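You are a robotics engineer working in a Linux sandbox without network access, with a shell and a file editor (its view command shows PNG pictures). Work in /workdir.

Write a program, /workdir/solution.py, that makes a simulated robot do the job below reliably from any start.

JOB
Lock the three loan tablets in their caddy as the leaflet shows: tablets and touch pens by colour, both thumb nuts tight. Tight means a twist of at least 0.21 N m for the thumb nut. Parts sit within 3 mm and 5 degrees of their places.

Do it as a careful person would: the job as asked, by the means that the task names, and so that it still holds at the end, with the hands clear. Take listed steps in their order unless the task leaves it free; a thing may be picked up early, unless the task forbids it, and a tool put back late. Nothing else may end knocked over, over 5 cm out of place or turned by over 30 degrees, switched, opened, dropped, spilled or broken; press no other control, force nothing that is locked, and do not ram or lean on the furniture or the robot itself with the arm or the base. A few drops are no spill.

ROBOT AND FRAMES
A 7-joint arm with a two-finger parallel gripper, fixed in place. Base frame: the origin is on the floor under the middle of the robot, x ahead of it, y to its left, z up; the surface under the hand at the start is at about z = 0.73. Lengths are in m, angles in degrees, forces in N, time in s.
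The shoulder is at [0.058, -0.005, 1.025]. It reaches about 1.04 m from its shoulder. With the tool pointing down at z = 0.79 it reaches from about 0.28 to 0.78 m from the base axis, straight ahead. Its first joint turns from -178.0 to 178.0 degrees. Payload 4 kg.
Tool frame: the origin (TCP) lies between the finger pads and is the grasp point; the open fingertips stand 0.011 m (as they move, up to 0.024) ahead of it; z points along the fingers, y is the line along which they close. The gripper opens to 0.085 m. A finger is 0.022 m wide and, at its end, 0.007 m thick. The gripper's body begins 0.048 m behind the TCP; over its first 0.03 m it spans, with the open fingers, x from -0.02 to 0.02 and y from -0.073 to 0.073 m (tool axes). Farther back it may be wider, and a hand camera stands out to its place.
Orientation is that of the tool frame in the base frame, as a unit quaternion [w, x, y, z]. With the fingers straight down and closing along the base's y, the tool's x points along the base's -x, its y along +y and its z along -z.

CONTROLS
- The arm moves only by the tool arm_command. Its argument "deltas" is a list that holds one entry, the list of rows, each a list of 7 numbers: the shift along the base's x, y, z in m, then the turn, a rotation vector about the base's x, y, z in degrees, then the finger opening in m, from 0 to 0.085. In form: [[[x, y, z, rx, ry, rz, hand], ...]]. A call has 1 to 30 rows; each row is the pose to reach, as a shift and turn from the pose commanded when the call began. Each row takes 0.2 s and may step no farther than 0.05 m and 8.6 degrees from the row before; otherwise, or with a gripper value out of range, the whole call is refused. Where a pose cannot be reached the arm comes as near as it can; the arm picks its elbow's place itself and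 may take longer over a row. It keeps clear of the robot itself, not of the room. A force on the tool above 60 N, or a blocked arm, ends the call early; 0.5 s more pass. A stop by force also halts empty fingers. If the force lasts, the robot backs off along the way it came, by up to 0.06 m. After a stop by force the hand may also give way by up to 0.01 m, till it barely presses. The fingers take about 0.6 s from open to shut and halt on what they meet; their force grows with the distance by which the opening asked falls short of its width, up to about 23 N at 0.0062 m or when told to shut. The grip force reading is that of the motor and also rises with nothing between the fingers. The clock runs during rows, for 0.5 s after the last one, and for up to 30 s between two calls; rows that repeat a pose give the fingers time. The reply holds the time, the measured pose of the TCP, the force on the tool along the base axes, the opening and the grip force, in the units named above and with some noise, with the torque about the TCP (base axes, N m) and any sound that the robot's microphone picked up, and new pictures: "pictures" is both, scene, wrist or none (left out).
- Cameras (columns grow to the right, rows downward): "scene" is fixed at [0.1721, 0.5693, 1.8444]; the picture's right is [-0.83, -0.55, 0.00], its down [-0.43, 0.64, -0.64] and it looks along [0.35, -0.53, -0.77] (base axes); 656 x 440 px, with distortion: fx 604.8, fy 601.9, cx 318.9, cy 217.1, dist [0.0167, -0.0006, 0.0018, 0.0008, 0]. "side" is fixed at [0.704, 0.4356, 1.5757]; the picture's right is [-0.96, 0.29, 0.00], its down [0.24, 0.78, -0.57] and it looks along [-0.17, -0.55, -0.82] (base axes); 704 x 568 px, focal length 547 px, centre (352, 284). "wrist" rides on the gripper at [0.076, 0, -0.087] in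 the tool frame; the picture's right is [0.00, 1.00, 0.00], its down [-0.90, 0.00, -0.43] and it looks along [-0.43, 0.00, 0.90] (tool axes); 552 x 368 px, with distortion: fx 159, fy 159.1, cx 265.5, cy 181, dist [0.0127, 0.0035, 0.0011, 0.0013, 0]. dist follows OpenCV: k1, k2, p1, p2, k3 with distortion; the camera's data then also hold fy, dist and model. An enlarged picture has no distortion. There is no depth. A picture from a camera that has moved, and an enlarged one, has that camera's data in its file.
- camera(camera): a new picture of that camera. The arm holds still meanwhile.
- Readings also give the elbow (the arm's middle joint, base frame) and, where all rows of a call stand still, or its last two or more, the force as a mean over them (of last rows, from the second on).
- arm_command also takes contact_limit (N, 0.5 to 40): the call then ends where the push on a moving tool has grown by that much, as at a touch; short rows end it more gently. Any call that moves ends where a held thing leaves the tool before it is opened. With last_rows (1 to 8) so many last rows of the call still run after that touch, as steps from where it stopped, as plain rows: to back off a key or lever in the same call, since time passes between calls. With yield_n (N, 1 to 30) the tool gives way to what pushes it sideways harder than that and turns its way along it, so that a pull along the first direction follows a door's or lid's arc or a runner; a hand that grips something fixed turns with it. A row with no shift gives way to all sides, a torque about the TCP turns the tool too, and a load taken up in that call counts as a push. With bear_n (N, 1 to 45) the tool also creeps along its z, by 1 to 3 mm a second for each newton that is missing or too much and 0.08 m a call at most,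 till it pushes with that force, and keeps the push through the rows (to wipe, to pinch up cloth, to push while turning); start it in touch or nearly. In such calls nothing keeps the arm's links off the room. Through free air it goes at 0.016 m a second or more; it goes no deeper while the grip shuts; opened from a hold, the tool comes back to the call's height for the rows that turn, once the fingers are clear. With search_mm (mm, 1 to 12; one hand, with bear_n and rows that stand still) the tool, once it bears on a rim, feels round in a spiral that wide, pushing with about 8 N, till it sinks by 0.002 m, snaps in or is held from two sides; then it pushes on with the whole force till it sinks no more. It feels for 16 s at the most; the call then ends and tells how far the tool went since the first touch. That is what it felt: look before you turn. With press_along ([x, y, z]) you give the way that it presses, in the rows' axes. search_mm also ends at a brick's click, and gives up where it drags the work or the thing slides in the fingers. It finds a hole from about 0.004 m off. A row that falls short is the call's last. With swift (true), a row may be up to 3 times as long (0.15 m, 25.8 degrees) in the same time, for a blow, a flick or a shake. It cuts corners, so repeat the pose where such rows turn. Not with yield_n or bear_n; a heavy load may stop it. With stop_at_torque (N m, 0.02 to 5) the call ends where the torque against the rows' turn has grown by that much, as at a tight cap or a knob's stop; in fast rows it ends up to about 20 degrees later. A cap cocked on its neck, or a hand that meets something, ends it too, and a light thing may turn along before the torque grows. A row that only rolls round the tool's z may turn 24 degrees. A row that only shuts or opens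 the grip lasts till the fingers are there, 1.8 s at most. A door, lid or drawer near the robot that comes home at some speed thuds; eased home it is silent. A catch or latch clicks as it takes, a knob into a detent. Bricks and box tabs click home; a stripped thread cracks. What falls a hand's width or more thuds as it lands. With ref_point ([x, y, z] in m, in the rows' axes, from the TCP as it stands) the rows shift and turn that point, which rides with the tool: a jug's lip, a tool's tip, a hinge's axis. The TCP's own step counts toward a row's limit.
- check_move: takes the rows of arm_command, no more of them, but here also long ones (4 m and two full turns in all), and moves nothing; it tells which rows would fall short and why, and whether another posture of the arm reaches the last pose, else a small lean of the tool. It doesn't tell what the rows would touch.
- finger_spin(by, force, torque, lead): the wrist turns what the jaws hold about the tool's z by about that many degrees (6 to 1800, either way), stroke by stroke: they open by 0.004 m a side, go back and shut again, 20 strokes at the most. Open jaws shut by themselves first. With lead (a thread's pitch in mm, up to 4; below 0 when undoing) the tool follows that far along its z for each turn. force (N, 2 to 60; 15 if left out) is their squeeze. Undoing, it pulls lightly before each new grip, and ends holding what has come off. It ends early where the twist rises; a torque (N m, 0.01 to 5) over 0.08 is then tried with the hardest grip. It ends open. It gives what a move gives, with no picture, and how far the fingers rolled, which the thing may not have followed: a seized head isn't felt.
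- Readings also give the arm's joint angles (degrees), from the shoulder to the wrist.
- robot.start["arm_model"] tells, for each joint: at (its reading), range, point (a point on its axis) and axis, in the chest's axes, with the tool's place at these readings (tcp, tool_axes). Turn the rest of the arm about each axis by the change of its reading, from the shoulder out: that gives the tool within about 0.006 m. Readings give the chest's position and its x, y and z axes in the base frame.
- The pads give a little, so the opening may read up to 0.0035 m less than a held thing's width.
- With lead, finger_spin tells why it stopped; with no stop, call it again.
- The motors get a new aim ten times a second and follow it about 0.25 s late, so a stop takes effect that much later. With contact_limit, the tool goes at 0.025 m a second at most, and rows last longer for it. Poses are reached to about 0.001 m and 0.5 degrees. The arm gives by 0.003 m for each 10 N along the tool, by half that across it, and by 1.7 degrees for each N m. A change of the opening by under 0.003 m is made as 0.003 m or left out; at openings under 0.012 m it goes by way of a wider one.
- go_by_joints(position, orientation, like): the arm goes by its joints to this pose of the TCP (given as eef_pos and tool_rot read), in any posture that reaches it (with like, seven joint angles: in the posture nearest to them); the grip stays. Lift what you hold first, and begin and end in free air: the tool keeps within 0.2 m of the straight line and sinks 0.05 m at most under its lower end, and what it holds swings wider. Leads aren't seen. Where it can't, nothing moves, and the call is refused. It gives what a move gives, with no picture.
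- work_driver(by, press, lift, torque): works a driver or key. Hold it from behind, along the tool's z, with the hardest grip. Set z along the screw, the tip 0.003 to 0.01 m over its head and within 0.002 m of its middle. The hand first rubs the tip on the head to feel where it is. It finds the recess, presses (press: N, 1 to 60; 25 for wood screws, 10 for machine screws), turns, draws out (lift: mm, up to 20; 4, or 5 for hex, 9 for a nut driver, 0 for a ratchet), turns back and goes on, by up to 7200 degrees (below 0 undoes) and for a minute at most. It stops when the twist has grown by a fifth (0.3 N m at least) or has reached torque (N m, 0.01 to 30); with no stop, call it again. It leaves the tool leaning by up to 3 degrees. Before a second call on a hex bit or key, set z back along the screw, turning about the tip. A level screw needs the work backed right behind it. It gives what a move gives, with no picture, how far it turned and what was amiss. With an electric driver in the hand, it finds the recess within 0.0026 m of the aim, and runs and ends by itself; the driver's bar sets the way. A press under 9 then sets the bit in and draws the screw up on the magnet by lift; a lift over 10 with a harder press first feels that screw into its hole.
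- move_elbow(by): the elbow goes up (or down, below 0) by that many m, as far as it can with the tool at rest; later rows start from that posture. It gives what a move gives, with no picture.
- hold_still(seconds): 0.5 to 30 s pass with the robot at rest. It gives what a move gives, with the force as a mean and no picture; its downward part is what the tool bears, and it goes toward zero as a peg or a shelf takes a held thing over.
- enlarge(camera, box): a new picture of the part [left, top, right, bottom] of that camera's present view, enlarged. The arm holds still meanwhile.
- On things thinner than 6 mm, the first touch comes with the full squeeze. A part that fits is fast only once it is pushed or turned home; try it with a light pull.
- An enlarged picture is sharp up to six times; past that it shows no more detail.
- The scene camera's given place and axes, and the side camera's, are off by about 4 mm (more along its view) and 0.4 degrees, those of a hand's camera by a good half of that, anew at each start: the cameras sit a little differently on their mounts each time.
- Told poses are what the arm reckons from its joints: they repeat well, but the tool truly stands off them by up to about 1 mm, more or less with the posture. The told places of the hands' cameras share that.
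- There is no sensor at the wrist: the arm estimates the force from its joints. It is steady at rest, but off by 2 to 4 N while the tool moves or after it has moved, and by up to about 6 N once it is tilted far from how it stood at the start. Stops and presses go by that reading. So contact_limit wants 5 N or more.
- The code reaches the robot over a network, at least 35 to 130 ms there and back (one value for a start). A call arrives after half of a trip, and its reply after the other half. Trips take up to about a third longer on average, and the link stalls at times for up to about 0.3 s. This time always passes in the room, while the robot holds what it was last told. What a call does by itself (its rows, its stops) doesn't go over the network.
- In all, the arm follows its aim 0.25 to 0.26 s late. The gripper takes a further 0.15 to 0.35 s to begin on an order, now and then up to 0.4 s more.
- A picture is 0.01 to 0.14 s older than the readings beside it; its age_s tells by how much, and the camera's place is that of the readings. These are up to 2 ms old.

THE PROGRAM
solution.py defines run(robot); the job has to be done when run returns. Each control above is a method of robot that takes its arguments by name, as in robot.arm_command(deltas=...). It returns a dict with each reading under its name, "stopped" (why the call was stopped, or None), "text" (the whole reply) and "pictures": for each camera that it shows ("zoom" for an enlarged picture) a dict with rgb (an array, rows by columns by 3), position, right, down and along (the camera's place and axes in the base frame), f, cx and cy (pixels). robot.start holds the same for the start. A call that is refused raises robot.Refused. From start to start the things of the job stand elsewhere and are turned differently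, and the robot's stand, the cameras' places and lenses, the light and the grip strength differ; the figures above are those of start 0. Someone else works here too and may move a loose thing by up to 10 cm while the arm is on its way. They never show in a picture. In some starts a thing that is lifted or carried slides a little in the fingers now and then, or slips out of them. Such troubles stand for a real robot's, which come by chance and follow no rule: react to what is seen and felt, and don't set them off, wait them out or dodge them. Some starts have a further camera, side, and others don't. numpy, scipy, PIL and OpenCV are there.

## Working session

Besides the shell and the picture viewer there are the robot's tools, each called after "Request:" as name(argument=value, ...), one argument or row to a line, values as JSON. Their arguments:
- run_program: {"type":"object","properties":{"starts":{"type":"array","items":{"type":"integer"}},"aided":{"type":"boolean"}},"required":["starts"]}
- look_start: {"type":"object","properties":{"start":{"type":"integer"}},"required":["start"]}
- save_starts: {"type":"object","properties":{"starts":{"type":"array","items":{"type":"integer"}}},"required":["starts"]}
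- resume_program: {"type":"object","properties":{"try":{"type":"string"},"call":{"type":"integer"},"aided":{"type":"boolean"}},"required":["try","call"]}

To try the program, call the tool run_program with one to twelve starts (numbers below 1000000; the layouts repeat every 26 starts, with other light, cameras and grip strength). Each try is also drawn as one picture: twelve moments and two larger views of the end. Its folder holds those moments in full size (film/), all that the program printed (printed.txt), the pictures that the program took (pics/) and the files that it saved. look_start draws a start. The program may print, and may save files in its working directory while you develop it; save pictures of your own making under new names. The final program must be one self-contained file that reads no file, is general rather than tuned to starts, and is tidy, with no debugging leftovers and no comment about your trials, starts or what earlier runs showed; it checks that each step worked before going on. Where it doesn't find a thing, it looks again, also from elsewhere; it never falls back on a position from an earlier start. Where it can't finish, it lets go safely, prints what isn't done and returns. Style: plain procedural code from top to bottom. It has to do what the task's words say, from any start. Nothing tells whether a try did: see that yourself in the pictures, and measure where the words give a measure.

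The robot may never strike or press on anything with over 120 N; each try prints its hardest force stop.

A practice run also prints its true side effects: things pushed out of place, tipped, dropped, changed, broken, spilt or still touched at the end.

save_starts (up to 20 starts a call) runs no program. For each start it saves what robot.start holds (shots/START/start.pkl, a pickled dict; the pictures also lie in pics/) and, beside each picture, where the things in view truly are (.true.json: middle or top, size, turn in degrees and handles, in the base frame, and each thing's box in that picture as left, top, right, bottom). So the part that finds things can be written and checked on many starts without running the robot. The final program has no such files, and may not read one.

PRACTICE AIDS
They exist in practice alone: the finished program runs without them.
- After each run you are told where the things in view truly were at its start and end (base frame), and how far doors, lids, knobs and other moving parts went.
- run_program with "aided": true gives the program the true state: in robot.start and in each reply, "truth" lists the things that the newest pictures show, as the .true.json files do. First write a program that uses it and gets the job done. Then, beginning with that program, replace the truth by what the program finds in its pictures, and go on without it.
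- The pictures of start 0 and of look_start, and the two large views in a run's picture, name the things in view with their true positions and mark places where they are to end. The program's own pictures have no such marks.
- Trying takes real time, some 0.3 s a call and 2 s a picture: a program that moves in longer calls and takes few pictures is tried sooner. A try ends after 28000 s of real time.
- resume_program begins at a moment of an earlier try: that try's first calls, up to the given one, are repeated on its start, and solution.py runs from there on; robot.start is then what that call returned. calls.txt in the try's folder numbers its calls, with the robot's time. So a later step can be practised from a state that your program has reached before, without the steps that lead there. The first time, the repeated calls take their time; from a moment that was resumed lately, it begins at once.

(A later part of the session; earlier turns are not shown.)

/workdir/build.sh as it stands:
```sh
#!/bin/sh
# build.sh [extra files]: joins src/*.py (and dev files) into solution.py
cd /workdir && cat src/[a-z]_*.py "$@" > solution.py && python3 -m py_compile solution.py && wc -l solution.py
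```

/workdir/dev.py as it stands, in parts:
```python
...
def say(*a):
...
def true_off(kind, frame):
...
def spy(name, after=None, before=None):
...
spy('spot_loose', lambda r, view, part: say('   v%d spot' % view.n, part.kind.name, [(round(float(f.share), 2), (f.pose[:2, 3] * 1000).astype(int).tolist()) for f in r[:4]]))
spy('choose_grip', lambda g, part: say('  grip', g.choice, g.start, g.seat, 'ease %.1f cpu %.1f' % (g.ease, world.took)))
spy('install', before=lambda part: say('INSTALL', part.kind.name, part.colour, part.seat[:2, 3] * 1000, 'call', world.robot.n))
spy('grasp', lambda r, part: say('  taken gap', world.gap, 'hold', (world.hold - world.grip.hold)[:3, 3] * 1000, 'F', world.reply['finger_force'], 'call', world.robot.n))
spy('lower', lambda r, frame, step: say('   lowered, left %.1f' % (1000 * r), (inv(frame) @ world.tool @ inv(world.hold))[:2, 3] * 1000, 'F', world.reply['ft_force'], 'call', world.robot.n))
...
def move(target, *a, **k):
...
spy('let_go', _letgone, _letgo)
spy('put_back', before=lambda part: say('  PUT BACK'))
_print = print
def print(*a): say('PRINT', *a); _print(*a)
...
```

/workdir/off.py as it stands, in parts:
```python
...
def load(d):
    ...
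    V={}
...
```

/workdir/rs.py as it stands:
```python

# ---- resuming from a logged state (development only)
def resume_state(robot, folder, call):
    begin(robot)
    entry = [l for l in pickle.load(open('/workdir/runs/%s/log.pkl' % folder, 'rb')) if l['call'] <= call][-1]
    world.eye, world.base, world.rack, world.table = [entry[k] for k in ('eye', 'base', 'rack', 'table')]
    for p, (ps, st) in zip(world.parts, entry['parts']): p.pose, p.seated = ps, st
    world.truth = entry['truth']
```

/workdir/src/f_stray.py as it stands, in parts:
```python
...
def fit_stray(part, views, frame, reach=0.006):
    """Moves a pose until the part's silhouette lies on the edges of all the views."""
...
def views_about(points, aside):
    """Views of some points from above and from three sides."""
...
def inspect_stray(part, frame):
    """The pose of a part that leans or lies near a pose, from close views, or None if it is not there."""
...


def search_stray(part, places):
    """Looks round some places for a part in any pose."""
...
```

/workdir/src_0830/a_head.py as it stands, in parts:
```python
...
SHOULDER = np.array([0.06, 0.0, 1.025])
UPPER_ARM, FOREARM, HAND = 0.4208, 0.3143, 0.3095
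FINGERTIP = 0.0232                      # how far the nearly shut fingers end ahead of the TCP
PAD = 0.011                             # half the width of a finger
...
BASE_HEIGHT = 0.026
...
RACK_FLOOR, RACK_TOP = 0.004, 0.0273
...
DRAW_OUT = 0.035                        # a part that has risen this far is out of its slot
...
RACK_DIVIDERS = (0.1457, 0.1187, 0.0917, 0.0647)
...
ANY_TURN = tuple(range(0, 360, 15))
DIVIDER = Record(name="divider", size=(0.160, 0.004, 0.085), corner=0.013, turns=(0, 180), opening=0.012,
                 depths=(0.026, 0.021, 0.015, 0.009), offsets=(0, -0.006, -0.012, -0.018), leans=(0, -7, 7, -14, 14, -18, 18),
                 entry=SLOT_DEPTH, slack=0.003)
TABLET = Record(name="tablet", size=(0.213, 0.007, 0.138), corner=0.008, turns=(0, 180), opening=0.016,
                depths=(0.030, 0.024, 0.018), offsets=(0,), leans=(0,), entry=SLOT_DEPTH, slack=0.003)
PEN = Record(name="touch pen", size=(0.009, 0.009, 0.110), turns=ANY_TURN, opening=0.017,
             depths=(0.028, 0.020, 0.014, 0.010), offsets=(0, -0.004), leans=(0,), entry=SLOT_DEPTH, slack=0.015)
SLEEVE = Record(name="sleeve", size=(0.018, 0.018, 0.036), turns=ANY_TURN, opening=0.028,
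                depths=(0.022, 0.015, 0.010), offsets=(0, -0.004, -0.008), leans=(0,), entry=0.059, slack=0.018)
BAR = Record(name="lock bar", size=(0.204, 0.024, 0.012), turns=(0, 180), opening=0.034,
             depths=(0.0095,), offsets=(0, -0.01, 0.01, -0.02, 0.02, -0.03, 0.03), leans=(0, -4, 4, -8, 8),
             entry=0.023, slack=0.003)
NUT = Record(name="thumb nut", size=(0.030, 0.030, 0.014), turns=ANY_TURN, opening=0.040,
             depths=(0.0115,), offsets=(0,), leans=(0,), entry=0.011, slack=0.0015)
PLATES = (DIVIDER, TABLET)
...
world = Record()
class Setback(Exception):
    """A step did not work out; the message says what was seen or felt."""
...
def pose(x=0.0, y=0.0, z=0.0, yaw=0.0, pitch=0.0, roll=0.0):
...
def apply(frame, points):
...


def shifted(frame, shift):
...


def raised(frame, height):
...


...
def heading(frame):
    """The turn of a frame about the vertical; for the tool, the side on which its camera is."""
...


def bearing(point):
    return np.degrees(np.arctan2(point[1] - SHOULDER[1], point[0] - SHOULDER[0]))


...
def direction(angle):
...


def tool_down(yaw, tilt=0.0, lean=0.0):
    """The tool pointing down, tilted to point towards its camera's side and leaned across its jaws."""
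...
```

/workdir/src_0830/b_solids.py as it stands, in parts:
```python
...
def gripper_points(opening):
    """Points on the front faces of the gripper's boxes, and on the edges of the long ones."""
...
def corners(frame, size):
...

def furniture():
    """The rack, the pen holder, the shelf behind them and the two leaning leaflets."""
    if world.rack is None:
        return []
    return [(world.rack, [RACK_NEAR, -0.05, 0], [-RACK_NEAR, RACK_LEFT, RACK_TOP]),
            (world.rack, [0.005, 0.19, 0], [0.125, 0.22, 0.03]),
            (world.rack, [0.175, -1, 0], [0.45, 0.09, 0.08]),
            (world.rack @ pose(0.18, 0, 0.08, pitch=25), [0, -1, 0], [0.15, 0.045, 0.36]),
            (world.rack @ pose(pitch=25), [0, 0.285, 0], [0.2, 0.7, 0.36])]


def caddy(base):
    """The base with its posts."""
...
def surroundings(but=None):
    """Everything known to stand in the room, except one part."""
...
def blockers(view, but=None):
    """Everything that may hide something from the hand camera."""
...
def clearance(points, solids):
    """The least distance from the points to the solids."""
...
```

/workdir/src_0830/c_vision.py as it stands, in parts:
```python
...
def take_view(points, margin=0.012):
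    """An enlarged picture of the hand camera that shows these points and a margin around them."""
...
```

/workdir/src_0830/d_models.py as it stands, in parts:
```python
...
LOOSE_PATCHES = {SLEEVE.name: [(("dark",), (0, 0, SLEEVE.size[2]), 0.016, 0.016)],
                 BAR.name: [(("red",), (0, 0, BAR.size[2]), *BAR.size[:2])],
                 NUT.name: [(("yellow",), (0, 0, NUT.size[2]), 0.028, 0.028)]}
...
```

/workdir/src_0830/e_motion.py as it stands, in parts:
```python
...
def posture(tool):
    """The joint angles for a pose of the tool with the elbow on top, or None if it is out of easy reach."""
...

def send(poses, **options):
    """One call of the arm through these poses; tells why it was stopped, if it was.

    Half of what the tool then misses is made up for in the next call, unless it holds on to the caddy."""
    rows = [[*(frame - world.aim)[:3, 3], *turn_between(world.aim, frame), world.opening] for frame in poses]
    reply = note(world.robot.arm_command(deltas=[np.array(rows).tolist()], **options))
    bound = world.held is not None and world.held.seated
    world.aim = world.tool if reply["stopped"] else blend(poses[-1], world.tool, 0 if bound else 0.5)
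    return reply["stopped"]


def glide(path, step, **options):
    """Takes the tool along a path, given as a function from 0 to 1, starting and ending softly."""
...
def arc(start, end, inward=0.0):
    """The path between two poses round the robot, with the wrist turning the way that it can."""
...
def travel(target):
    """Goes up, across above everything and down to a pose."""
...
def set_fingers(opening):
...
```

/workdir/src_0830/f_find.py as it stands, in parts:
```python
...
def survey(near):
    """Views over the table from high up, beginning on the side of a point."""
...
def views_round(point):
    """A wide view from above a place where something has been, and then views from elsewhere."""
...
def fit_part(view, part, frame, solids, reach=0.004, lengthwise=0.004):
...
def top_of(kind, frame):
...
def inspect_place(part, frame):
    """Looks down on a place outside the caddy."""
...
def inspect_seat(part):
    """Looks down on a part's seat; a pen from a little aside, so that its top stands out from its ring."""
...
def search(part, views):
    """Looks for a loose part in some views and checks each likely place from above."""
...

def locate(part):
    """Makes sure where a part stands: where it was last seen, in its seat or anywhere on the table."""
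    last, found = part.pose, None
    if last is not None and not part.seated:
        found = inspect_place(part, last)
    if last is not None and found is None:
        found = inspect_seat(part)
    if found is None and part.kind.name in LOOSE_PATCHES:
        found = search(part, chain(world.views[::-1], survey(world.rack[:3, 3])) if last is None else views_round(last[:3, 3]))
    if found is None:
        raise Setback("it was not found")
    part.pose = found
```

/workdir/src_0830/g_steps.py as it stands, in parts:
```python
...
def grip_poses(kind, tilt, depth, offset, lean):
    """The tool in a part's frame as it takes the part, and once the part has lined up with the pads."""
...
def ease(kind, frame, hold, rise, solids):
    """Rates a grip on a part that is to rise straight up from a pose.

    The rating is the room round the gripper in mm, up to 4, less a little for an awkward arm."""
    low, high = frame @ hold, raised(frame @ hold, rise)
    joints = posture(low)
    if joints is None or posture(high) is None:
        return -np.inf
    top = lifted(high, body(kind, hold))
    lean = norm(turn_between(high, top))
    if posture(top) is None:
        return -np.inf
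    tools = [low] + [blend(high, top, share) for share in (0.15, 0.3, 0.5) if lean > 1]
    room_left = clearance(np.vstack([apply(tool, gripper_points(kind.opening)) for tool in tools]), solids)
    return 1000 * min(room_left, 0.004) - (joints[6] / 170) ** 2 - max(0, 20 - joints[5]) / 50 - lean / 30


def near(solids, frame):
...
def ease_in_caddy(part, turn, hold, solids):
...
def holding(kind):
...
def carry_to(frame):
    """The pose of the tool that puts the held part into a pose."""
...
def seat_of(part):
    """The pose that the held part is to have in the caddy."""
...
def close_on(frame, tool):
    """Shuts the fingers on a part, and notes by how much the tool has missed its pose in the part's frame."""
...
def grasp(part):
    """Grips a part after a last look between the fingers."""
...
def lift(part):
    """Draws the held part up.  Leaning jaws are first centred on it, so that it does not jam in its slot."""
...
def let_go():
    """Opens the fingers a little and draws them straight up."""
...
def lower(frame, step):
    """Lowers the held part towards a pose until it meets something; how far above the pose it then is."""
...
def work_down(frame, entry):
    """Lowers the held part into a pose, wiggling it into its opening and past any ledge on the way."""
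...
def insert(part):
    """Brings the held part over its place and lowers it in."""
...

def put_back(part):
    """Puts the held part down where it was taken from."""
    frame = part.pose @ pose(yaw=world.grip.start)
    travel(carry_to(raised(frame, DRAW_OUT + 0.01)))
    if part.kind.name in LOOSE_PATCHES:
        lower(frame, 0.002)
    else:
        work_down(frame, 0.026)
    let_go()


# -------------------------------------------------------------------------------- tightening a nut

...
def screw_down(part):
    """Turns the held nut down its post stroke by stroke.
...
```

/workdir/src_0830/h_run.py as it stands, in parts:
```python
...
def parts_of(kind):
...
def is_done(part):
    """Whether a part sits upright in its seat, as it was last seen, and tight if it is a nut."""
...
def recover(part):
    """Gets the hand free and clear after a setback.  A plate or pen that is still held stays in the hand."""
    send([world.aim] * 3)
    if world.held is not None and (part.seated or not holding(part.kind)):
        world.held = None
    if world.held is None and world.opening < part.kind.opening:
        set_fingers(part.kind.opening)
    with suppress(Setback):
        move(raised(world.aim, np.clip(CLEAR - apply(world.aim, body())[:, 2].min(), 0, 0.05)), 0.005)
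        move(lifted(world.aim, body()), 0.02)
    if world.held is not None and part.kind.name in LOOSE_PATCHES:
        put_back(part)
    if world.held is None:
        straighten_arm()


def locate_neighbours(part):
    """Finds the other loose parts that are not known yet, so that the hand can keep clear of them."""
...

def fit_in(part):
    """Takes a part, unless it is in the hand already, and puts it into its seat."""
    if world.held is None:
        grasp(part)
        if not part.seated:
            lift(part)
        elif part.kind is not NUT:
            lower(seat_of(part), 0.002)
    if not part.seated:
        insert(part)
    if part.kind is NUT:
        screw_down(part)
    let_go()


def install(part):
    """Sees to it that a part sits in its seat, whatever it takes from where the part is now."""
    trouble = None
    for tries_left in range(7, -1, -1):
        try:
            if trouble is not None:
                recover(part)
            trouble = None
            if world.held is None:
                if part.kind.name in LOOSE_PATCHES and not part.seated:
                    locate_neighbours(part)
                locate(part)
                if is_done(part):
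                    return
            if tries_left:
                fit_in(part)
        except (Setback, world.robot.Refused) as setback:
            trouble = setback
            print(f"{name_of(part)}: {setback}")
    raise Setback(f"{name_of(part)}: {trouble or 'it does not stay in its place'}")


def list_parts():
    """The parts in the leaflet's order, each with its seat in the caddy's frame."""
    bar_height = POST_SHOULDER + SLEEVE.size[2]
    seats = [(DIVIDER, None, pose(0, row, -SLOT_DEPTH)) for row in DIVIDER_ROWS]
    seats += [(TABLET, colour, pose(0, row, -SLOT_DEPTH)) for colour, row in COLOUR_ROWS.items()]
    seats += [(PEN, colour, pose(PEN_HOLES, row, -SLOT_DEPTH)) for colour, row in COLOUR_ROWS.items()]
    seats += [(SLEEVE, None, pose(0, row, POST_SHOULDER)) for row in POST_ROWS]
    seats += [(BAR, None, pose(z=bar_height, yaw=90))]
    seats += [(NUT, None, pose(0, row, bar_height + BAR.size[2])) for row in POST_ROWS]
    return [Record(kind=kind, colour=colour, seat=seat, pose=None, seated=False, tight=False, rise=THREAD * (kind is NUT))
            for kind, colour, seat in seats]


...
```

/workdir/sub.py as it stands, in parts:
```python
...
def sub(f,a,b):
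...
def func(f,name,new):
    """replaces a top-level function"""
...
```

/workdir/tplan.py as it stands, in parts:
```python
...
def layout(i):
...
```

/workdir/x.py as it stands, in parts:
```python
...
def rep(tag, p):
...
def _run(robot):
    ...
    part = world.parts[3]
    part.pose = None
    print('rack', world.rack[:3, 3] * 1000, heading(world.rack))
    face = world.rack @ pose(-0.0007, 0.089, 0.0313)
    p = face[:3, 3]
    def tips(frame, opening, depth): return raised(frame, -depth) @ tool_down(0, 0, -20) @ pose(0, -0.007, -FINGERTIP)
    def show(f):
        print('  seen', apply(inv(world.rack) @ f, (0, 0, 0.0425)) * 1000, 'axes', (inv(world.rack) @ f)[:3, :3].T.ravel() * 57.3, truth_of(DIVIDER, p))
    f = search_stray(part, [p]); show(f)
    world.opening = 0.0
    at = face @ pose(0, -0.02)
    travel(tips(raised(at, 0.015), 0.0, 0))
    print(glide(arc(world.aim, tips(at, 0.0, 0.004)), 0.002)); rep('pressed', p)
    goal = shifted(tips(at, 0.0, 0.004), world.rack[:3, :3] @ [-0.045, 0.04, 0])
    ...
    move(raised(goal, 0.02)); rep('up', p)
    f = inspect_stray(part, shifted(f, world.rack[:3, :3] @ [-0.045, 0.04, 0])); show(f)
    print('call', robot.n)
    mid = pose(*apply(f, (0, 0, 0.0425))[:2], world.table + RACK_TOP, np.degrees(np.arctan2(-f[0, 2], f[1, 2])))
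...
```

```bash
cd /workdir && grep MOVE runs/045_start11/dev.txt; python3 - <<'E'
from sub import *
sub('e','''def send(poses, **options):
    """One call of the arm through these poses; tells why it was stopped, if it was.

    Half of what the tool then misses is made up for in the next call, unless it holds on to the caddy."""''','''def send(poses, bound=False, **options):
    """One call of the arm through these poses; tells why it was stopped, if it was.

    Half of what the tool then misses is made up for in the next call, unless it is bound by something."""''')
sub('e','''    bound = world.held is not None and world.held.seated
''','''    bound = bound or world.held is not None and world.held.seated
''')
s=open('x.py').read()
i=s.index("    f = search_stray"); j=s.index("    print('call', robot.n)")
s=s[:i]+'''    f = world.rack @ pose(-0.0004, 0.0888, 0.0293) @ pose(yaw=180, roll=90) @ pose(z=-0.0425)
    world.opening = 0.0
    for at, by in ((face @ pose(0, -0.02), [0, 0.04, 0]), (face @ pose(0.055, 0.03), [-0.05, 0, 0])):
        travel(tips(raised(at, 0.015), 0.0, 0))
        print(glide(arc(world.aim, tips(at, 0.0, 0.005)), 0.002, bound=True), world.reply['ft_force'])
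        goal = shifted(tips(at, 0.0, 0.005), world.rack[:3, :3] @ by)
        print(glide(arc(world.aim, goal), 0.004, contact_limit=25, bound=True), world.reply['ft_force'], (world.tool - goal)[:3, 3] * 1000)
        move(raised(goal, 0.02)); rep('up', p)
    f = inspect_stray(part, shifted(f, world.rack[:3, :3] @ [-0.047, 0.038, 0])); show(f)
'''+s[j:]
open('x.py','w').write(s)
E
sh build.sh dev.py rs.py x.py
```

```text
 330.4    MOVE FAILED the arm fell short of its pose off [-3.9  1.7 -7.7] [0.1 0.6 0. ] q [45.3, 64.8, 10.5, 48.5, 5.3, 80.5, -41.2] wanted [np.float64(41.679731435240434), np.float64(64.27194889045947), 0.0, np.float64(48.03788667808388), np.float64(14.932311895366023), np.float64(81.61787554658616), np.float64(-45.81293191275705)] F [0.5, 0.9, 0.2] at [560.1 339.6 797.5]
1763 solution.py
```

Request:
resume_program(
  try="038_start11",
  call=106,
  aided=true,
)

```text
start 11: the program ran to its end; ended at 291 s after 11 calls; force stops 0; side effects: none; picture: runs/046_start11/film.png
truly, at the start (base frame, m): caddy base middle [0.557, -0.118, 0.815], turned -97.0 degrees; loan tablet middle [0.605, 0.183, 0.803], turned -90.0 degrees; loan tablet middle [0.605, 0.215, 0.803], turned -90.0 degrees; loan tablet middle [0.605, 0.248, 0.803], turned -90.0 degrees; divider middle [0.605, 0.28, 0.776], turned -90.0 degrees; divider middle [0.605, 0.307, 0.776], turned -90.0 degrees; divider middle [0.605, 0.334, 0.776], turned -90.0 degrees; divider middle [0.605, 0.361, 0.776], turned -90.0 degrees; touch pen middle [0.63, 0.42, 0.789], turned -90.0 degrees; touch pen middle [0.67, 0.42, 0.789], turned -90.0 degrees; touch pen middle [0.71, 0.42, 0.789], turned -90.0 degrees; lock bar middle [0.537, 0.037, 0.736], turned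 3.0 degrees; spacer sleeve middle [0.365, -0.049, 0.748], turned -28.0 degrees; spacer sleeve middle [0.441, 0.336, 0.748], turned -55.0 degrees; thumb nut middle [0.357, 0.034, 0.737], turned -124.0 degrees; thumb nut middle [0.673, 0.058, 0.737], turned 5.0 degrees
truly, at the end (base frame, m): caddy base middle [0.557, -0.118, 0.815], turned -97.0 degrees; loan tablet middle [0.605, 0.183, 0.803], turned -90.0 degrees; loan tablet middle [0.605, 0.215, 0.803], turned -90.0 degrees; loan tablet middle [0.605, 0.248, 0.803], turned -90.0 degrees; divider middle [0.607, 0.321, 0.76], turned 53.0 degrees; divider middle [0.568, -0.141, 0.779], turned -97.0 degrees; divider middle [0.578, -0.061, 0.778], turned -97.0 degrees; divider middle [0.563, -0.18, 0.778], turned -97.0 degrees; touch pen middle [0.63, 0.42, 0.789], turned -90.0 degrees; touch pen middle [0.67, 0.42, 0.789], turned -90.0 degrees; touch pen middle [0.71, 0.42, 0.789], turned -90.0 degrees; lock bar middle [0.537, 0.037, 0.736], turned 3.0 degrees; spacer sleeve middle [0.365, -0.049, 0.748], turned -28.0 degrees; spacer sleeve middle [0.441, 0.336, 0.748], turned -55.0 degrees; thumb nut middle [0.357, 0.034, 0.737], turned -124.0 degrees; thumb nut middle [0.673, 0.058, 0.737], turned 5.0 degrees
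rack [605.5 216.  730.8] -0.13097893392117957
None [-3.8, -0.5, 14.9]
None [1.5, -8.3, 15.1] [ 4.1 -5.7  9.5]
up at [  1.3 105.   29.2] yaw 143.1 tilt 90 F [0.4 0.7 0.2] gap 0.0 tool [ -0.4 123.2  65.6]
Traceback (most recent call last):
  File "solution.py", line 1711, in run
    try: _run(Spy(robot))
         ~~~~^^^^^^^^^^^^
  File "solution.py", line 1745, in _run
    travel(tips(raised(at, 0.015), 0.0, 0))
    ~~~~~~^^^^^^^^^^^^^^^^^^^^^^^^^^^^^^^^^
  File "solution.py", line 664, in travel
    move(target, 0.02)
    ~~~~^^^^^^^^^^^^^^
  File "solution.py", line 1694, in move
    try: return _move(target, *a, **k)
                ~~~~~^^^^^^^^^^^^^^^^^
  File "solution.py", line 652, in move
    raise Setback("the arm fell short of its pose")
<run_path>.Setback: the arm fell short of its pose
```

```bash
cd /workdir && cp x.py x_edges.py && python3 - <<'E'
from sub import *
# poses
sub('a','''def bearing(point):''','''def upright(frame):
    return frame[2, 2] > np.cos(np.radians(4))


def bearing(point):''')
sub('b','''def furniture():''','''def middle_of(kind, frame):
    return apply(frame, (0, 0, kind.size[2] / 2))


def furniture():''')
s=open('src/b_solids.py').read().rstrip('\n')+'''


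def ground(point):
    """The height of what is under a point: the rack, the caddy's base or the table."""
    for solid, height in ((furniture()[0], RACK_TOP), (caddy(world.base)[0], BASE_HEIGHT)):
        if clearance(np.array([[*point[:2], world.table + 0.01]]), [solid]) == 0:
            return world.table + height
    return world.table


'''
open('src/b_solids.py','w').write(s)

func('f_stray','inspect_stray','''def settle(kind, frame):
    """Takes out of a fitted pose what cannot be seen or cannot be: a round part's roll, which of two like
    ends is the top, and a slight lean of something that stands on a flat face."""
    middle, axis = middle_of(kind, frame), frame[:3, 2]
    if kind is DIVIDER:
        return frame if frame[2, 1] < 0 else frame @ pose(yaw=180)      # its y side is underneath
    if kind is BAR and abs(axis[2]) > 0.99:
        return pose(*middle[:2], ground(middle), heading(frame))
    if kind in (SLEEVE, NUT) and abs(axis[2]) > 0.8:
        return pose(*middle[:2], ground(middle))
    if kind.turns is not ANY_TURN:
        return frame
    if axis[2] < -0.5 or kind is SLEEVE and axis @ (SHOULDER - middle) < 0:
        axis = -axis
    return pose(*middle, np.degrees(np.arctan2(axis[1], axis[0])), np.degrees(np.arccos(axis[2]))) @ pose(z=-kind.size[2] / 2)


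def inspect_stray(part, frame):
    """The pose of a part that leans or lies near a pose, from close views, or None if it is not there."""
    views = views_about(corners(frame, part.kind.size), 0.12)
    found = fit_stray(part, views, fit_stray(part, views, settle(part.kind, frame)).pose, 0.002)
    return settle(part.kind, found.pose) if found.share > 0.55 and found.support > 0.3 else None
''')
s=open('src/f_find.py').read()
i=s.index('def locate(part):')
open('src/f_find.py','w').write(s[:i].rstrip('\n')+'\n\n\n')
s=open('src/f_stray.py').read().rstrip('\n')+'''


def locate(part):
    """Makes sure where a part is: where it was last seen, in its seat, standing anywhere or fallen over."""
    last, found = part.pose, None
    if last is not None and not part.seated:
        leaning = not upright(last) or part.kind is PEN and part.fell is not None
        found = inspect_stray(part, last) if leaning else inspect_place(part, last)
    if last is not None and found is None:
        found = inspect_seat(part)
    if found is None and part.kind.name in LOOSE_PATCHES:
        found = search(part, chain(world.views[::-1], survey(world.rack[:3, 3])) if last is None else views_round(last[:3, 3]))
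    if found is None and last is not None:
        middle = last[:3, 3] if part.fell is None else part.fell
        around = [middle + 0.22 * direction(bearing(middle) + angle) for angle in (180, 90, 270, 135, 225)]
        found = search_stray(part, [middle, last[:3, 3], world.base[:3, 3], *around])
    if found is None:
        raise Setback("it was not found")
    part.pose = found


'''
open('src/f_stray.py','w').write(s)

# grips
sub('g','''    room_left = clearance(np.vstack([apply(tool, gripper_points(kind.opening)) for tool in tools]), solids)
    return''','''    points = np.vstack([apply(tool, gripper_points(kind.opening)) for tool in tools])
    room_left = clearance(points, solids) * (points[:, 2].min() > world.table - 0.0005)
    return''')
func('g','choose_grip','''def grip_choices(part):
    """Tilts, depths, offsets and leans.  A fallen pen or sleeve is taken aslant, with the corners of the pads."""
    kind = part.kind
    if part.pose[2, 2] > 0.7:
        return list(product((0, 8, -8, 16, -16, 24, 32, 40), kind.depths, kind.offsets, kind.leans))
    tilts = np.radians([45, 55, 65] if kind in (PEN, SLEEVE) else [])
    offsets = (PAD + 0.012 * np.sin(tilts)) * np.cos(tilts) - kind.size[1] / 2 + 0.0007
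    return [(way * np.degrees(tilt), kind.depths[0] + 0.008, -way * offset, 0) for tilt, offset in zip(tilts, offsets) for way in (1, -1)]


def choose_grip(part):
    """The grip that has most room both where the part is and in the caddy, or None if there is none."""
    kind = part.kind
    at_start, at_seat = (near(surroundings(part), frame) for frame in (part.pose, world.base @ part.seat))

    def cost(choice):
        tilt, depth, offset, lean = choice
        return 0.015 * abs(tilt) + 3 * (1 - depth / kind.depths[0]) ** 2 + 60 * (kind.depths[0] - depth) + 35 * abs(offset) + 0.05 * abs(lean)

    best = Record(rating=-np.inf, ease=-np.inf)
    for choice in sorted(grip_choices(part), key=cost):
        if best.rating > 4 - cost(choice):
            break
        taking, hold = grip_poses(kind, *choice)
        starts = {turn: ease(kind, part.pose @ pose(yaw=turn), taking, DRAW_OUT, at_start) for turn in kind.turns}
        if max(starts.values()) - cost(choice) <= best.rating or max(starts.values()) < 0.1:
            continue
        seats = {turn: ease_in_caddy(part, turn, hold, at_seat) for turn in kind.turns}
        if kind is TABLET or part.seated:
            start = seat = max(kind.turns, key=lambda turn: min(starts[turn], seats[turn]))
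        else:
            start, seat = max(starts, key=starts.get), max(seats, key=seats.get)
        least = min(starts[start], seats[seat])
        if least - cost(choice) > best.rating and least >= 0.1:
            best = Record(rating=least - cost(choice), ease=least, choice=choice, start=start, seat=seat, taking=taking, hold=hold)
    return best if best.ease > 0 else None
''')
func('g','grasp','''def grasp(part, grip):
    """Grips a part, after a last look between the fingers if it stands upright."""
    kind, rise = part.kind, grip.choice[1] + 0.014
    world.opening, world.grip = kind.opening, grip
    tool = part.pose @ pose(yaw=grip.start) @ grip.taking
    back = [0, 0, 1] - tool[:3, 1] * tool[2, 1] * (part.kind not in PLATES)
    travel(shifted(tool, rise * back))
    if upright(part.pose):
        view = take_view(top_of(kind, part.pose))
        found = fit_part(view, part, part.pose, blockers(view, part), 0.003, 0 if kind is DIVIDER else 0.004)
        if found.share > 0.55:
            part.pose = found.pose
        elif found.share < 0.3 and not part.seated:
            raise Setback("it is no longer where it was")
    frame = part.pose @ pose(yaw=grip.start)
    move(shifted(frame @ grip.taking, (rise - 0.008) * back), 0.005)
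    move(frame @ grip.taking, 0.004, contact_limit=8)
    close_on(frame, grip.taking)
    if world.gap < kind.size[1] - 0.003:
        raise Setback("the fingers shut on nothing")
    world.held = part
''')
sub('g','''    back = [0, 0, 1] - tool[:3, 1] * tool[2, 1] * (part.kind not in PLATES)
''','''    across = part.pose[:3, :3] @ direction(grip.start + 90)
    back = [0, 0, 1] - across * across[2]
''')
sub('g','''    tool = part.pose @ pose(yaw=grip.start) @ grip.taking
    across''','''    across''')
sub('g','''    travel(shifted(tool, rise * back))''','''    travel(shifted(part.pose @ pose(yaw=grip.start) @ grip.taking, rise * back))''')
func('g','put_back','''def put_back(part):
    """Puts the held part down where it was taken from."""
    frame = part.pose @ pose(yaw=world.grip.start)
    travel(carry_to(raised(frame, DRAW_OUT + 0.01)))
    if part.kind.name in LOOSE_PATCHES or not upright(frame):
        lower(frame, 0.002)
    else:
        for shift in (0, 0.003, -0.003, 0.006, -0.006):
            if work_down(frame @ pose(shift), RACK_TOP - RACK_FLOOR) < 0.01:
                break
    let_go()
''')
open('src/g_tumbled.py','w').write('''# ------------------------------------------------------ parts that have fallen or lie out of reach

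def table_top():
    return pose(), [-2, -2, 0], [2, 2, world.table]


def scoop_of(turn, tilt, offset, lean):
    """A grip on the top edge of a fallen divider: the jaws come aslant, the lower pad under the edge.

    As they shut and rise, the divider swings up on its bottom edge until it lies between the pads."""
    depth, slant = 0.012, np.radians(lean)
    opening = max(DIVIDER.opening, (0.007 + (depth + PAD * abs(np.sin(np.radians(tilt)))) * np.sin(slant)) / np.cos(slant))
    edge, tool = pose(offset, 0, DIVIDER.size[2]), pose(z=-depth) @ tool_down(turn, tilt) @ pose(z=-FINGERTIP)
    taking = edge @ pose(0, DIVIDER.size[1] / 2, roll=lean) @ pose(0, 0.002 - opening / 2) @ tool
    return Record(opening=round(opening, 3), lean=lean, taking=taking, hold=edge @ tool, seat=None)


def scoop_path(frame, grip, share):
    """The tool on its way in (share from -1 to 0) and on its way up (0 to 1)."""
    if share < 0:
        return shifted(frame @ grip.taking, -0.028 * share * (frame @ pose(roll=grip.lean))[:3, 2])
    swing = apply(pose(roll=share * grip.lean), (0, 0, 0.075)) - (0, 0, 0.075)
    return raised(shifted(frame @ grip.taking, frame[:3, :3] @ swing * [0.8, 0.8, 1]), 0.004 * share)


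def choose_scoop(part):
    """The best grip by which a fallen divider can be stood in the rack's outer slot, or None."""
    frame, slot = part.pose, world.rack @ pose(0, RACK_DIVIDERS[0], RACK_FLOOR)
    solids, at_slot = near(surroundings(part), frame) + [table_top()], near(surroundings(part), slot)
    if clearance(apply(frame, [(0, 0.007, DIVIDER.size[2] - 0.002)]), solids) < 0.001:
        return None

    def cost(choice):
        _, tilt, offset, lean = choice
        return 0.02 * abs(tilt) + 50 * abs(offset) + 0.01 * lean

    best = None
    for choice in sorted(product((0, 180), (0, 10, -10, 20, -20, 30, -30), (0, 0.012, -0.012, 0.024, -0.024), (0, 20, 40, 50, 56)), key=cost):
        if best is not None and best.rating > 4 - cost(choice):
            break
        grip = scoop_of(*choice)
        tools = [scoop_path(frame, grip, share) for share in (0, -1, 0.5, 1)]
        if any(posture(tool) is None for tool in tools):
            continue
        grip.ease = 1000 * clearance(np.vstack([apply(tool, gripper_points(grip.opening)) for tool in tools]), solids)
        if grip.ease > 1:
            starts = {turn: ease(DIVIDER, slot @ pose(yaw=turn), grip.hold, DRAW_OUT, at_slot) for turn in DIVIDER.turns}
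            grip.start, grip.slot, grip.choice = max(starts, key=starts.get), slot, choice
            grip.rating = min(grip.ease, 4) - cost(choice)
            if starts[grip.start] > 0.1 and (best is None or grip.rating > best.rating):
                best = grip
    return best


def scoop(part, grip):
    """Picks up a fallen divider."""
    frame = part.pose
    world.opening, world.grip = grip.opening, grip
    travel(scoop_path(frame, grip, -1))
    move(scoop_path(frame, grip, 0), 0.002, contact_limit=8)
    set_fingers(0.0)
    stopped = glide(lambda share: scoop_path(frame, grip, share), 0.003, bound=True)
    move(raised(world.aim, 0.015), 0.003)
    if stopped or not holding(DIVIDER):
        raise Setback("it did not come up between the fingers")
    world.held, world.hold, part.pose = part, grip.hold, grip.slot


def layer(part, inset, spacing, level):
    """Points all over the most level section of a part, short of its rim; level 0 is its middle and 1 its upper face."""
    size, up = np.array(part.kind.size), np.arange(3) == abs(part.pose[2, :3]).argmax()
    halves = np.maximum(size / 2 - inset, 0) * ~up
    grid = np.array(list(product(*[np.linspace(-half, half, int(2 * half / spacing + 1.99)) for half in halves])))
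    return apply(part.pose, grid + (0, 0, size[2] / 2) + level * up * np.sign(part.pose[2, :3]) * size / 2)


def slide_of(part, along, across, turn):
    """The motion of the room, as a function from 0 to 1, that slides a part along and across itself and turns it."""
    axis = part.pose[:3, np.argmax(part.kind.size)]
    level = pose(*middle_of(part.kind, part.pose), np.degrees(np.arctan2(axis[1], axis[0])))
    return lambda share: level @ pose(share * along, share * across, yaw=share * turn) @ inv(level)


def choose_press(part, slide, solids):
    """The pose in which the shut fingers press on a part to slide it, or None.

    They press far back, so that the part's front edge does not catch on a slot."""
    middle = middle_of(part.kind, part.pose)
    way = apply(slide(1), middle) - middle
    spots = [spot for spot in layer(part, 0.007, 0.03, 1)
             if all(ground(apply(slide(share), spot)) == ground(middle) for share in (0, 1))]

    def cost(choice):
        spot, turn, tilt = choice
        ahead, aside = (spot - middle) @ way, np.cross(spot - middle, way)[2]
        return (2 * ahead + abs(aside)) / (norm(way) + 0.001) + 0.0005 * abs(tilt) + 0.00003 * abs(turn)

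    for spot, turn, tilt in sorted(product(spots, range(-150, 151, 30), (0, 10, -10, 20, 30)), key=cost):
        tool = pose(*spot) @ tool_down(bearing(spot) + turn, tilt) @ pose(PAD * np.sign(tilt), 0, -FINGERTIP)
        tools = [slide(share) @ tool for share in (0, 0.5, 1)]
        if all(posture(frame) is not None and clearance(apply(frame, gripper_points(0.0)), solids) > 0.0025 for frame in tools):
            return tool
    return None


def plan_grip(part):
    return choose_scoop(part) if part.kind is DIVIDER and not upright(part.pose) else choose_grip(part)


def make_room(part):
    """Slides a part by the shortest free way to where it can be gripped."""
    start, middle = part.pose, middle_of(part.kind, part.pose)
    solids, points = near(surroundings(part), start), layer(part, 0.003, 0.005, 0)
    steps = [(0, *values, *-np.array(values)) for values in ((0.02, 0.04, 0.06, 0.08, 0.11), (0.015, 0.03, 0.045, 0.06, 0.08), (15, 30, 45, 60, 90))]
    for motion in sorted(product(*steps), key=lambda motion: abs(motion[0]) + abs(motion[1]) + abs(motion[2]) / 700)[1:]:
        slide = slide_of(part, *motion)
        if any(ground(apply(slide(1), middle) + 0.012 * direction(angle)) != ground(middle) for angle in (0, 90, 180, 270)):
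            continue
        if any(clearance(apply(slide(share), points), solids) < 0.0008 for share in (1, 0.5, 0.25, 0.75, 0.12, 0.37, 0.62, 0.87)):
            continue
        part.pose = slide(1) @ start
        grip = plan_grip(part)
        part.pose = start
        tool = choose_press(part, slide, solids) if grip is not None and grip.ease > 2.5 else None
        if tool is not None:
            world.opening = 0.0
            travel(raised(tool, 0.015))
            glide(arc(world.aim, raised(tool, -0.004)), 0.002, bound=True)
            glide(lambda share: raised(slide(share) @ tool, -0.004), 0.003, bound=True, contact_limit=25)
            part.pose = world.tool @ inv(tool) @ start
            return move(raised(world.aim, 0.03), 0.005)
    raise Setback("there is no room or reach to grip it")


''')
func('h','fit_in','''def fit_in(part):
    """Takes a part, unless it is in the hand already, and puts it into its seat.

    A fallen divider goes back into the rack first, and a part that cannot be gripped is only slid clear."""
    if world.held is None:
        grip = plan_grip(part)
        if grip is None and part.seated:
            raise Setback("there is no room or reach to grip it")
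        if grip is None:
            return make_room(part)
        if grip.seat is None:
            scoop(part, grip)
        else:
            grasp(part, grip)
            if not part.seated:
                lift(part)
            elif part.kind is not NUT:
                lower(seat_of(part), 0.002)
    if world.grip.seat is None:
        return put_back(part)
    if not part.seated:
        insert(part)
    if part.kind is NUT:
        screw_down(part)
    let_go()
''')
sub('h','''        world.held = None
    if world.held is None and''','''        world.held, part.fell = None, world.tool[:3, 3]
    if world.held is None and''')
sub('h','''                if part.kind.name in LOOSE_PATCHES and not part.seated:
                    locate_neighbours(part)
                locate(part)
                if is_done(part):
                    return
''','''                if part.kind.name in LOOSE_PATCHES and not part.seated:
                    locate_neighbours(part)
                locate(part)
                if is_done(part):
                    return
                if not upright(part.pose):
                    locate_neighbours(part)
''')
sub('h','range(7, -1, -1)','range(9, -1, -1)')
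sub('h','pose=None, seated=False,','pose=None, fell=None, seated=False,')
sub('dev.py',"say('  grip', g.choice, g.start, g.seat, 'ease %.1f cpu %.1f' % (g.ease, world.took)))","None)\nspy('scoop', before=lambda part, g: say('  SCOOP', g.choice, g.opening, g.start, 'ease %.1f' % g.ease))\nspy('grasp', before=lambda part, g: say('  grip', g.choice, g.start, g.seat, 'ease %.1f' % g.ease))\nspy('choose_press', lambda r, part, slide, solids: say('  PRESS', None if r is None else ((inv(world.rack) @ r)[:3, 3] * 1000, round(heading(r) - heading(world.rack)), np.round(57.3 * r[2, 0])), 'to', apply(inv(world.rack) @ slide(1), middle_of(part.kind, part.pose)) * 1000, round(heading(slide(1)))))\nspy('make_room', lambda r, part: say('  SLID TO', apply(inv(world.rack), middle_of(part.kind, part.pose)) * 1000, 'cpu %.1f' % world.took))\nspy('fit_stray', lambda r, part, views, frame, *a: say('   v%d stray' % views[0].n, part.kind.name, apply(inv(world.rack), middle_of(part.kind, r.pose)) * 1000, 'axis', (inv(world.rack) @ r.pose)[:3, 2] * 57.3, '%.2f %.2f' % (r.share, r.support), true_off(part.kind, r.pose)) if a else None)\nspy('spot_stray', lambda r, part, views: say('   v%d spot stray' % views[0].n, [((apply(inv(world.rack), middle_of(part.kind, f.pose)) * 1000).astype(int).tolist(), round(float(f.support), 2)) for f in r[:3]], 'cpu %.1f' % world.took))")
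sub('dev.py',"spy('grasp', lambda r, part: say(","spy('grasp', lambda r, part, g: say(")
E
cat > x.py <<'E'
def _run(robot):
    folder, call, index = RESUME
    resume_state(robot, folder, call)
    part = world.parts[index]
    if part.pose is None:
        part.pose = [l['parts'][index][0] for l in pickle.load(open('/workdir/runs/%s/log.pkl' % folder, 'rb')) if l['parts'][index][0] is not None and l['call'] <= call][-1]
    part.fell = world.tool[:3, 3]
    install(part)
    print('installed', robot.n)
E
cat > res.sh <<'E'
#!/bin/sh
# res.sh folder call index [file]: builds a program that installs one part from a resumed moment
echo "RESUME = ('$1', $2, $3)" > /workdir/x_resume.py
sh /workdir/build.sh dev.py rs.py x_resume.py ${4:-x.py}
E
cat > tgeo.py <<'E'
from tplan import *
def flat(x,y,yaw=0,z=RACK_TOP+.002): return settle(DIVIDER,world.rack@pose(x,y,z,yaw)@pose(roll=-90)@pose(z=-.0425))
class Stop(Exception): pass
def plan(part):
    t=time.time(); g=plan_grip(part)
    if g: return 'grip %s ease %.1f %.1fs'%(np.round(g.choice,3).tolist(),g.ease,time.time()-t)
    out=[]
    def press(part,slide,solids):
        r=_press(part,slide,solids)
        if r is not None:
            out.append('slide to %s turn %.0f press %s hd %.0f tilt %.0f'%(np.round(apply(inv(world.rack)@slide(1),middle_of(part.kind,part.pose))[:2]*1000),heading(slide(1)),np.round(apply(inv(world.rack)@r,(0,0,FINGERTIP))[:2]*1000),heading(inv(world.rack)@r),57.3*r[2,0])); raise Stop
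    G=make_room.__globals__; _press=G['choose_press']; G['choose_press']=press
    try: make_room(part)
    except Stop: pass
    except Setback as e: out.append('FAIL')
    G['choose_press']=_press
    return out[0]+' %.1fs'%(time.time()-t)
def case(i):
    out=''
    for k,(x,y) in ((1,(0,.139)),(2,(0,.114)),(3,(0,.089))):
        layout(i)
        for p in world.parts[:k]: p.seated=True
        p=world.parts[k]
        for q,r in zip(parts_of(DIVIDER),RACK_DIVIDERS): q.pose=world.rack@pose(0,r,RACK_FLOOR)
        p.pose=flat(x,y); out+='\n%2d D%d %s'%(i,k,plan(p))
    return out
if __name__=='__main__':
    layout(24)
    for p in world.parts[:12]: p.seated=True
    print('bar',plan(world.parts[12]))
    with Pool(2) as P:
        for o in P.imap(case,[int(a) for a in sys.argv[1:]] or range(26)): print(o,end='',flush=True)
E
export OMP_NUM_THREADS=1 OPENBLAS_NUM_THREADS=1; time python3 tgeo.py 0 11 13 7
```

```text
bar slide to [129. -69.] turn -15 press [148.  51.] hd 21 tilt 29 8.5s

 0 D1 grip [180.0, 0.0, -0.012, 56.0] ease 4.2 0.3s
 0 D2 slide to [  0. 129.] turn -0 press [-15. 102.] hd 72 tilt 0 0.8s
 0 D3 slide to [  0. 134.] turn -0 press [-13.  66.] hd 100 tilt -10 1.4s
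11 D1 grip [0.0, 20.0, -0.012, 56.0] ease 7.6 0.1s
11 D2 slide to [  0. 129.] turn -0 press [-15. 102.] hd 91 tilt 0 0.4s
11 D3 slide to [  0. 134.] turn -0 press [-15.  66.] hd 89 tilt -10 0.8s
13 D1 slide to [-60. 139.] turn -0 press [ 79. 160.] hd 59 tilt 10 1.3s
13 D2 slide to [-40. 129.] turn -0 press [ 79. 111.] hd 55 tilt 10 1.5s
13 D3 slide to [-60. 134.] turn -0 press [48. 68.] hd -65 tilt 20 4.8s
 7 D1 grip [180.0, -20.0, -0.012, 40.0] ease 5.9 0.1s
 7 D2 slide to [  0. 129.] turn -0 press [-15. 102.] hd 74 tilt 0 0.3s
 7 D3 slide to [  0. 134.] turn -0 press [-13.  67.] hd -78 tilt 20 0.8s
real	0m20.524s
user	0m20.868s
sys	0m0.254s
```

```bash
cd /workdir && export OMP_NUM_THREADS=1 OPENBLAS_NUM_THREADS=1; cat > t13.py <<'E'
from tgeo import *
layout(13); world.parts[0].seated=True; p=world.parts[1]; p.pose=flat(.0027,.139)
S=near(surroundings(p),p.pose)+[table_top()]
print([ (inv(world.rack)@q.pose)[:2,3] for q in world.parts[10:]])
for turn in (0,180):
  for tilt in (-30,-20,20,30):
    for off in (-.024,.024,0.012,-.012):
        g=scoop_of(turn,tilt,off,56); T=[scoop_path(p.pose,g,s) for s in (0,-1,.5,1)]
        if posture(T[0]) is not None: print(turn,tilt,off,g.opening,[posture(t) is not None for t in T],[round(1000*clearance(apply(t,gripper_points(g.opening)),S),1) for t in T],[round(norm(apply(t,(0,0,-HAND))-SHOULDER),3) for t in T])
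E
python3 t13.py
```

```text
[array([-0.05,  0.2 ]), array([-0.04, -0.09]), array([ 0.05, -0.18]), array([-0.13, -0.09]), array([-0.12, -0.15])]
0 20 -0.024 0.036 [True, False, True, True] [np.float64(0.0), np.float64(5.4), np.float64(21.3), np.float64(25.4)] [np.float64(0.718), np.float64(0.731), np.float64(0.713), np.float64(0.7)]
0 30 -0.024 0.038 [True, True, True, True] [np.float64(0.0), np.float64(2.8), np.float64(19.2), np.float64(23.2)] [np.float64(0.675), np.float64(0.687), np.float64(0.668), np.float64(0.654)]
0 30 0.024 0.038 [True, True, True, True] [np.float64(0.0), np.float64(0.0), np.float64(0.0), np.float64(0.2)] [np.float64(0.705), np.float64(0.716), np.float64(0.699), np.float64(0.685)]
0 30 0.012 0.038 [True, True, True, True] [np.float64(0.0), np.float64(0.0), np.float64(8.0), np.float64(11.1)] [np.float64(0.697), np.float64(0.709), np.float64(0.691), np.float64(0.677)]
0 30 -0.012 0.038 [True, True, True, True] [np.float64(0.0), np.float64(10.5), np.float64(24.6), np.float64(23.2)] [np.float64(0.682), np.float64(0.694), np.float64(0.676), np.float64(0.662)]
180 -30 -0.024 0.038 [True, True, True, True] [np.float64(0.0), np.float64(2.8), np.float64(19.2), np.float64(23.2)] [np.float64(0.675), np.float64(0.687), np.float64(0.668), np.float64(0.654)]
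180 -30 0.024 0.038 [True, True, True, True] [np.float64(0.0), np.float64(0.0), np.float64(0.0), np.float64(0.2)] [np.float64(0.705), np.float64(0.716), np.float64(0.699), np.float64(0.685)]
180 -30 0.012 0.038 [True, True, True, True] [np.float64(0.0), np.float64(0.0), np.float64(8.0), np.float64(11.1)] [np.float64(0.697), np.float64(0.709), np.float64(0.691), np.float64(0.677)]
180 -30 -0.012 0.038 [True, True, True, True] [np.float64(0.0), np.float64(10.5), np.float64(24.6), np.float64(23.2)] [np.float64(0.682), np.float64(0.694), np.float64(0.676), np.float64(0.662)]
180 -20 -0.024 0.036 [True, False, True, True] [np.float64(0.0), np.float64(5.4), np.float64(21.3), np.float64(25.4)] [np.float64(0.718), np.float64(0.731), np.float64(0.713), np.float64(0.7)]
```

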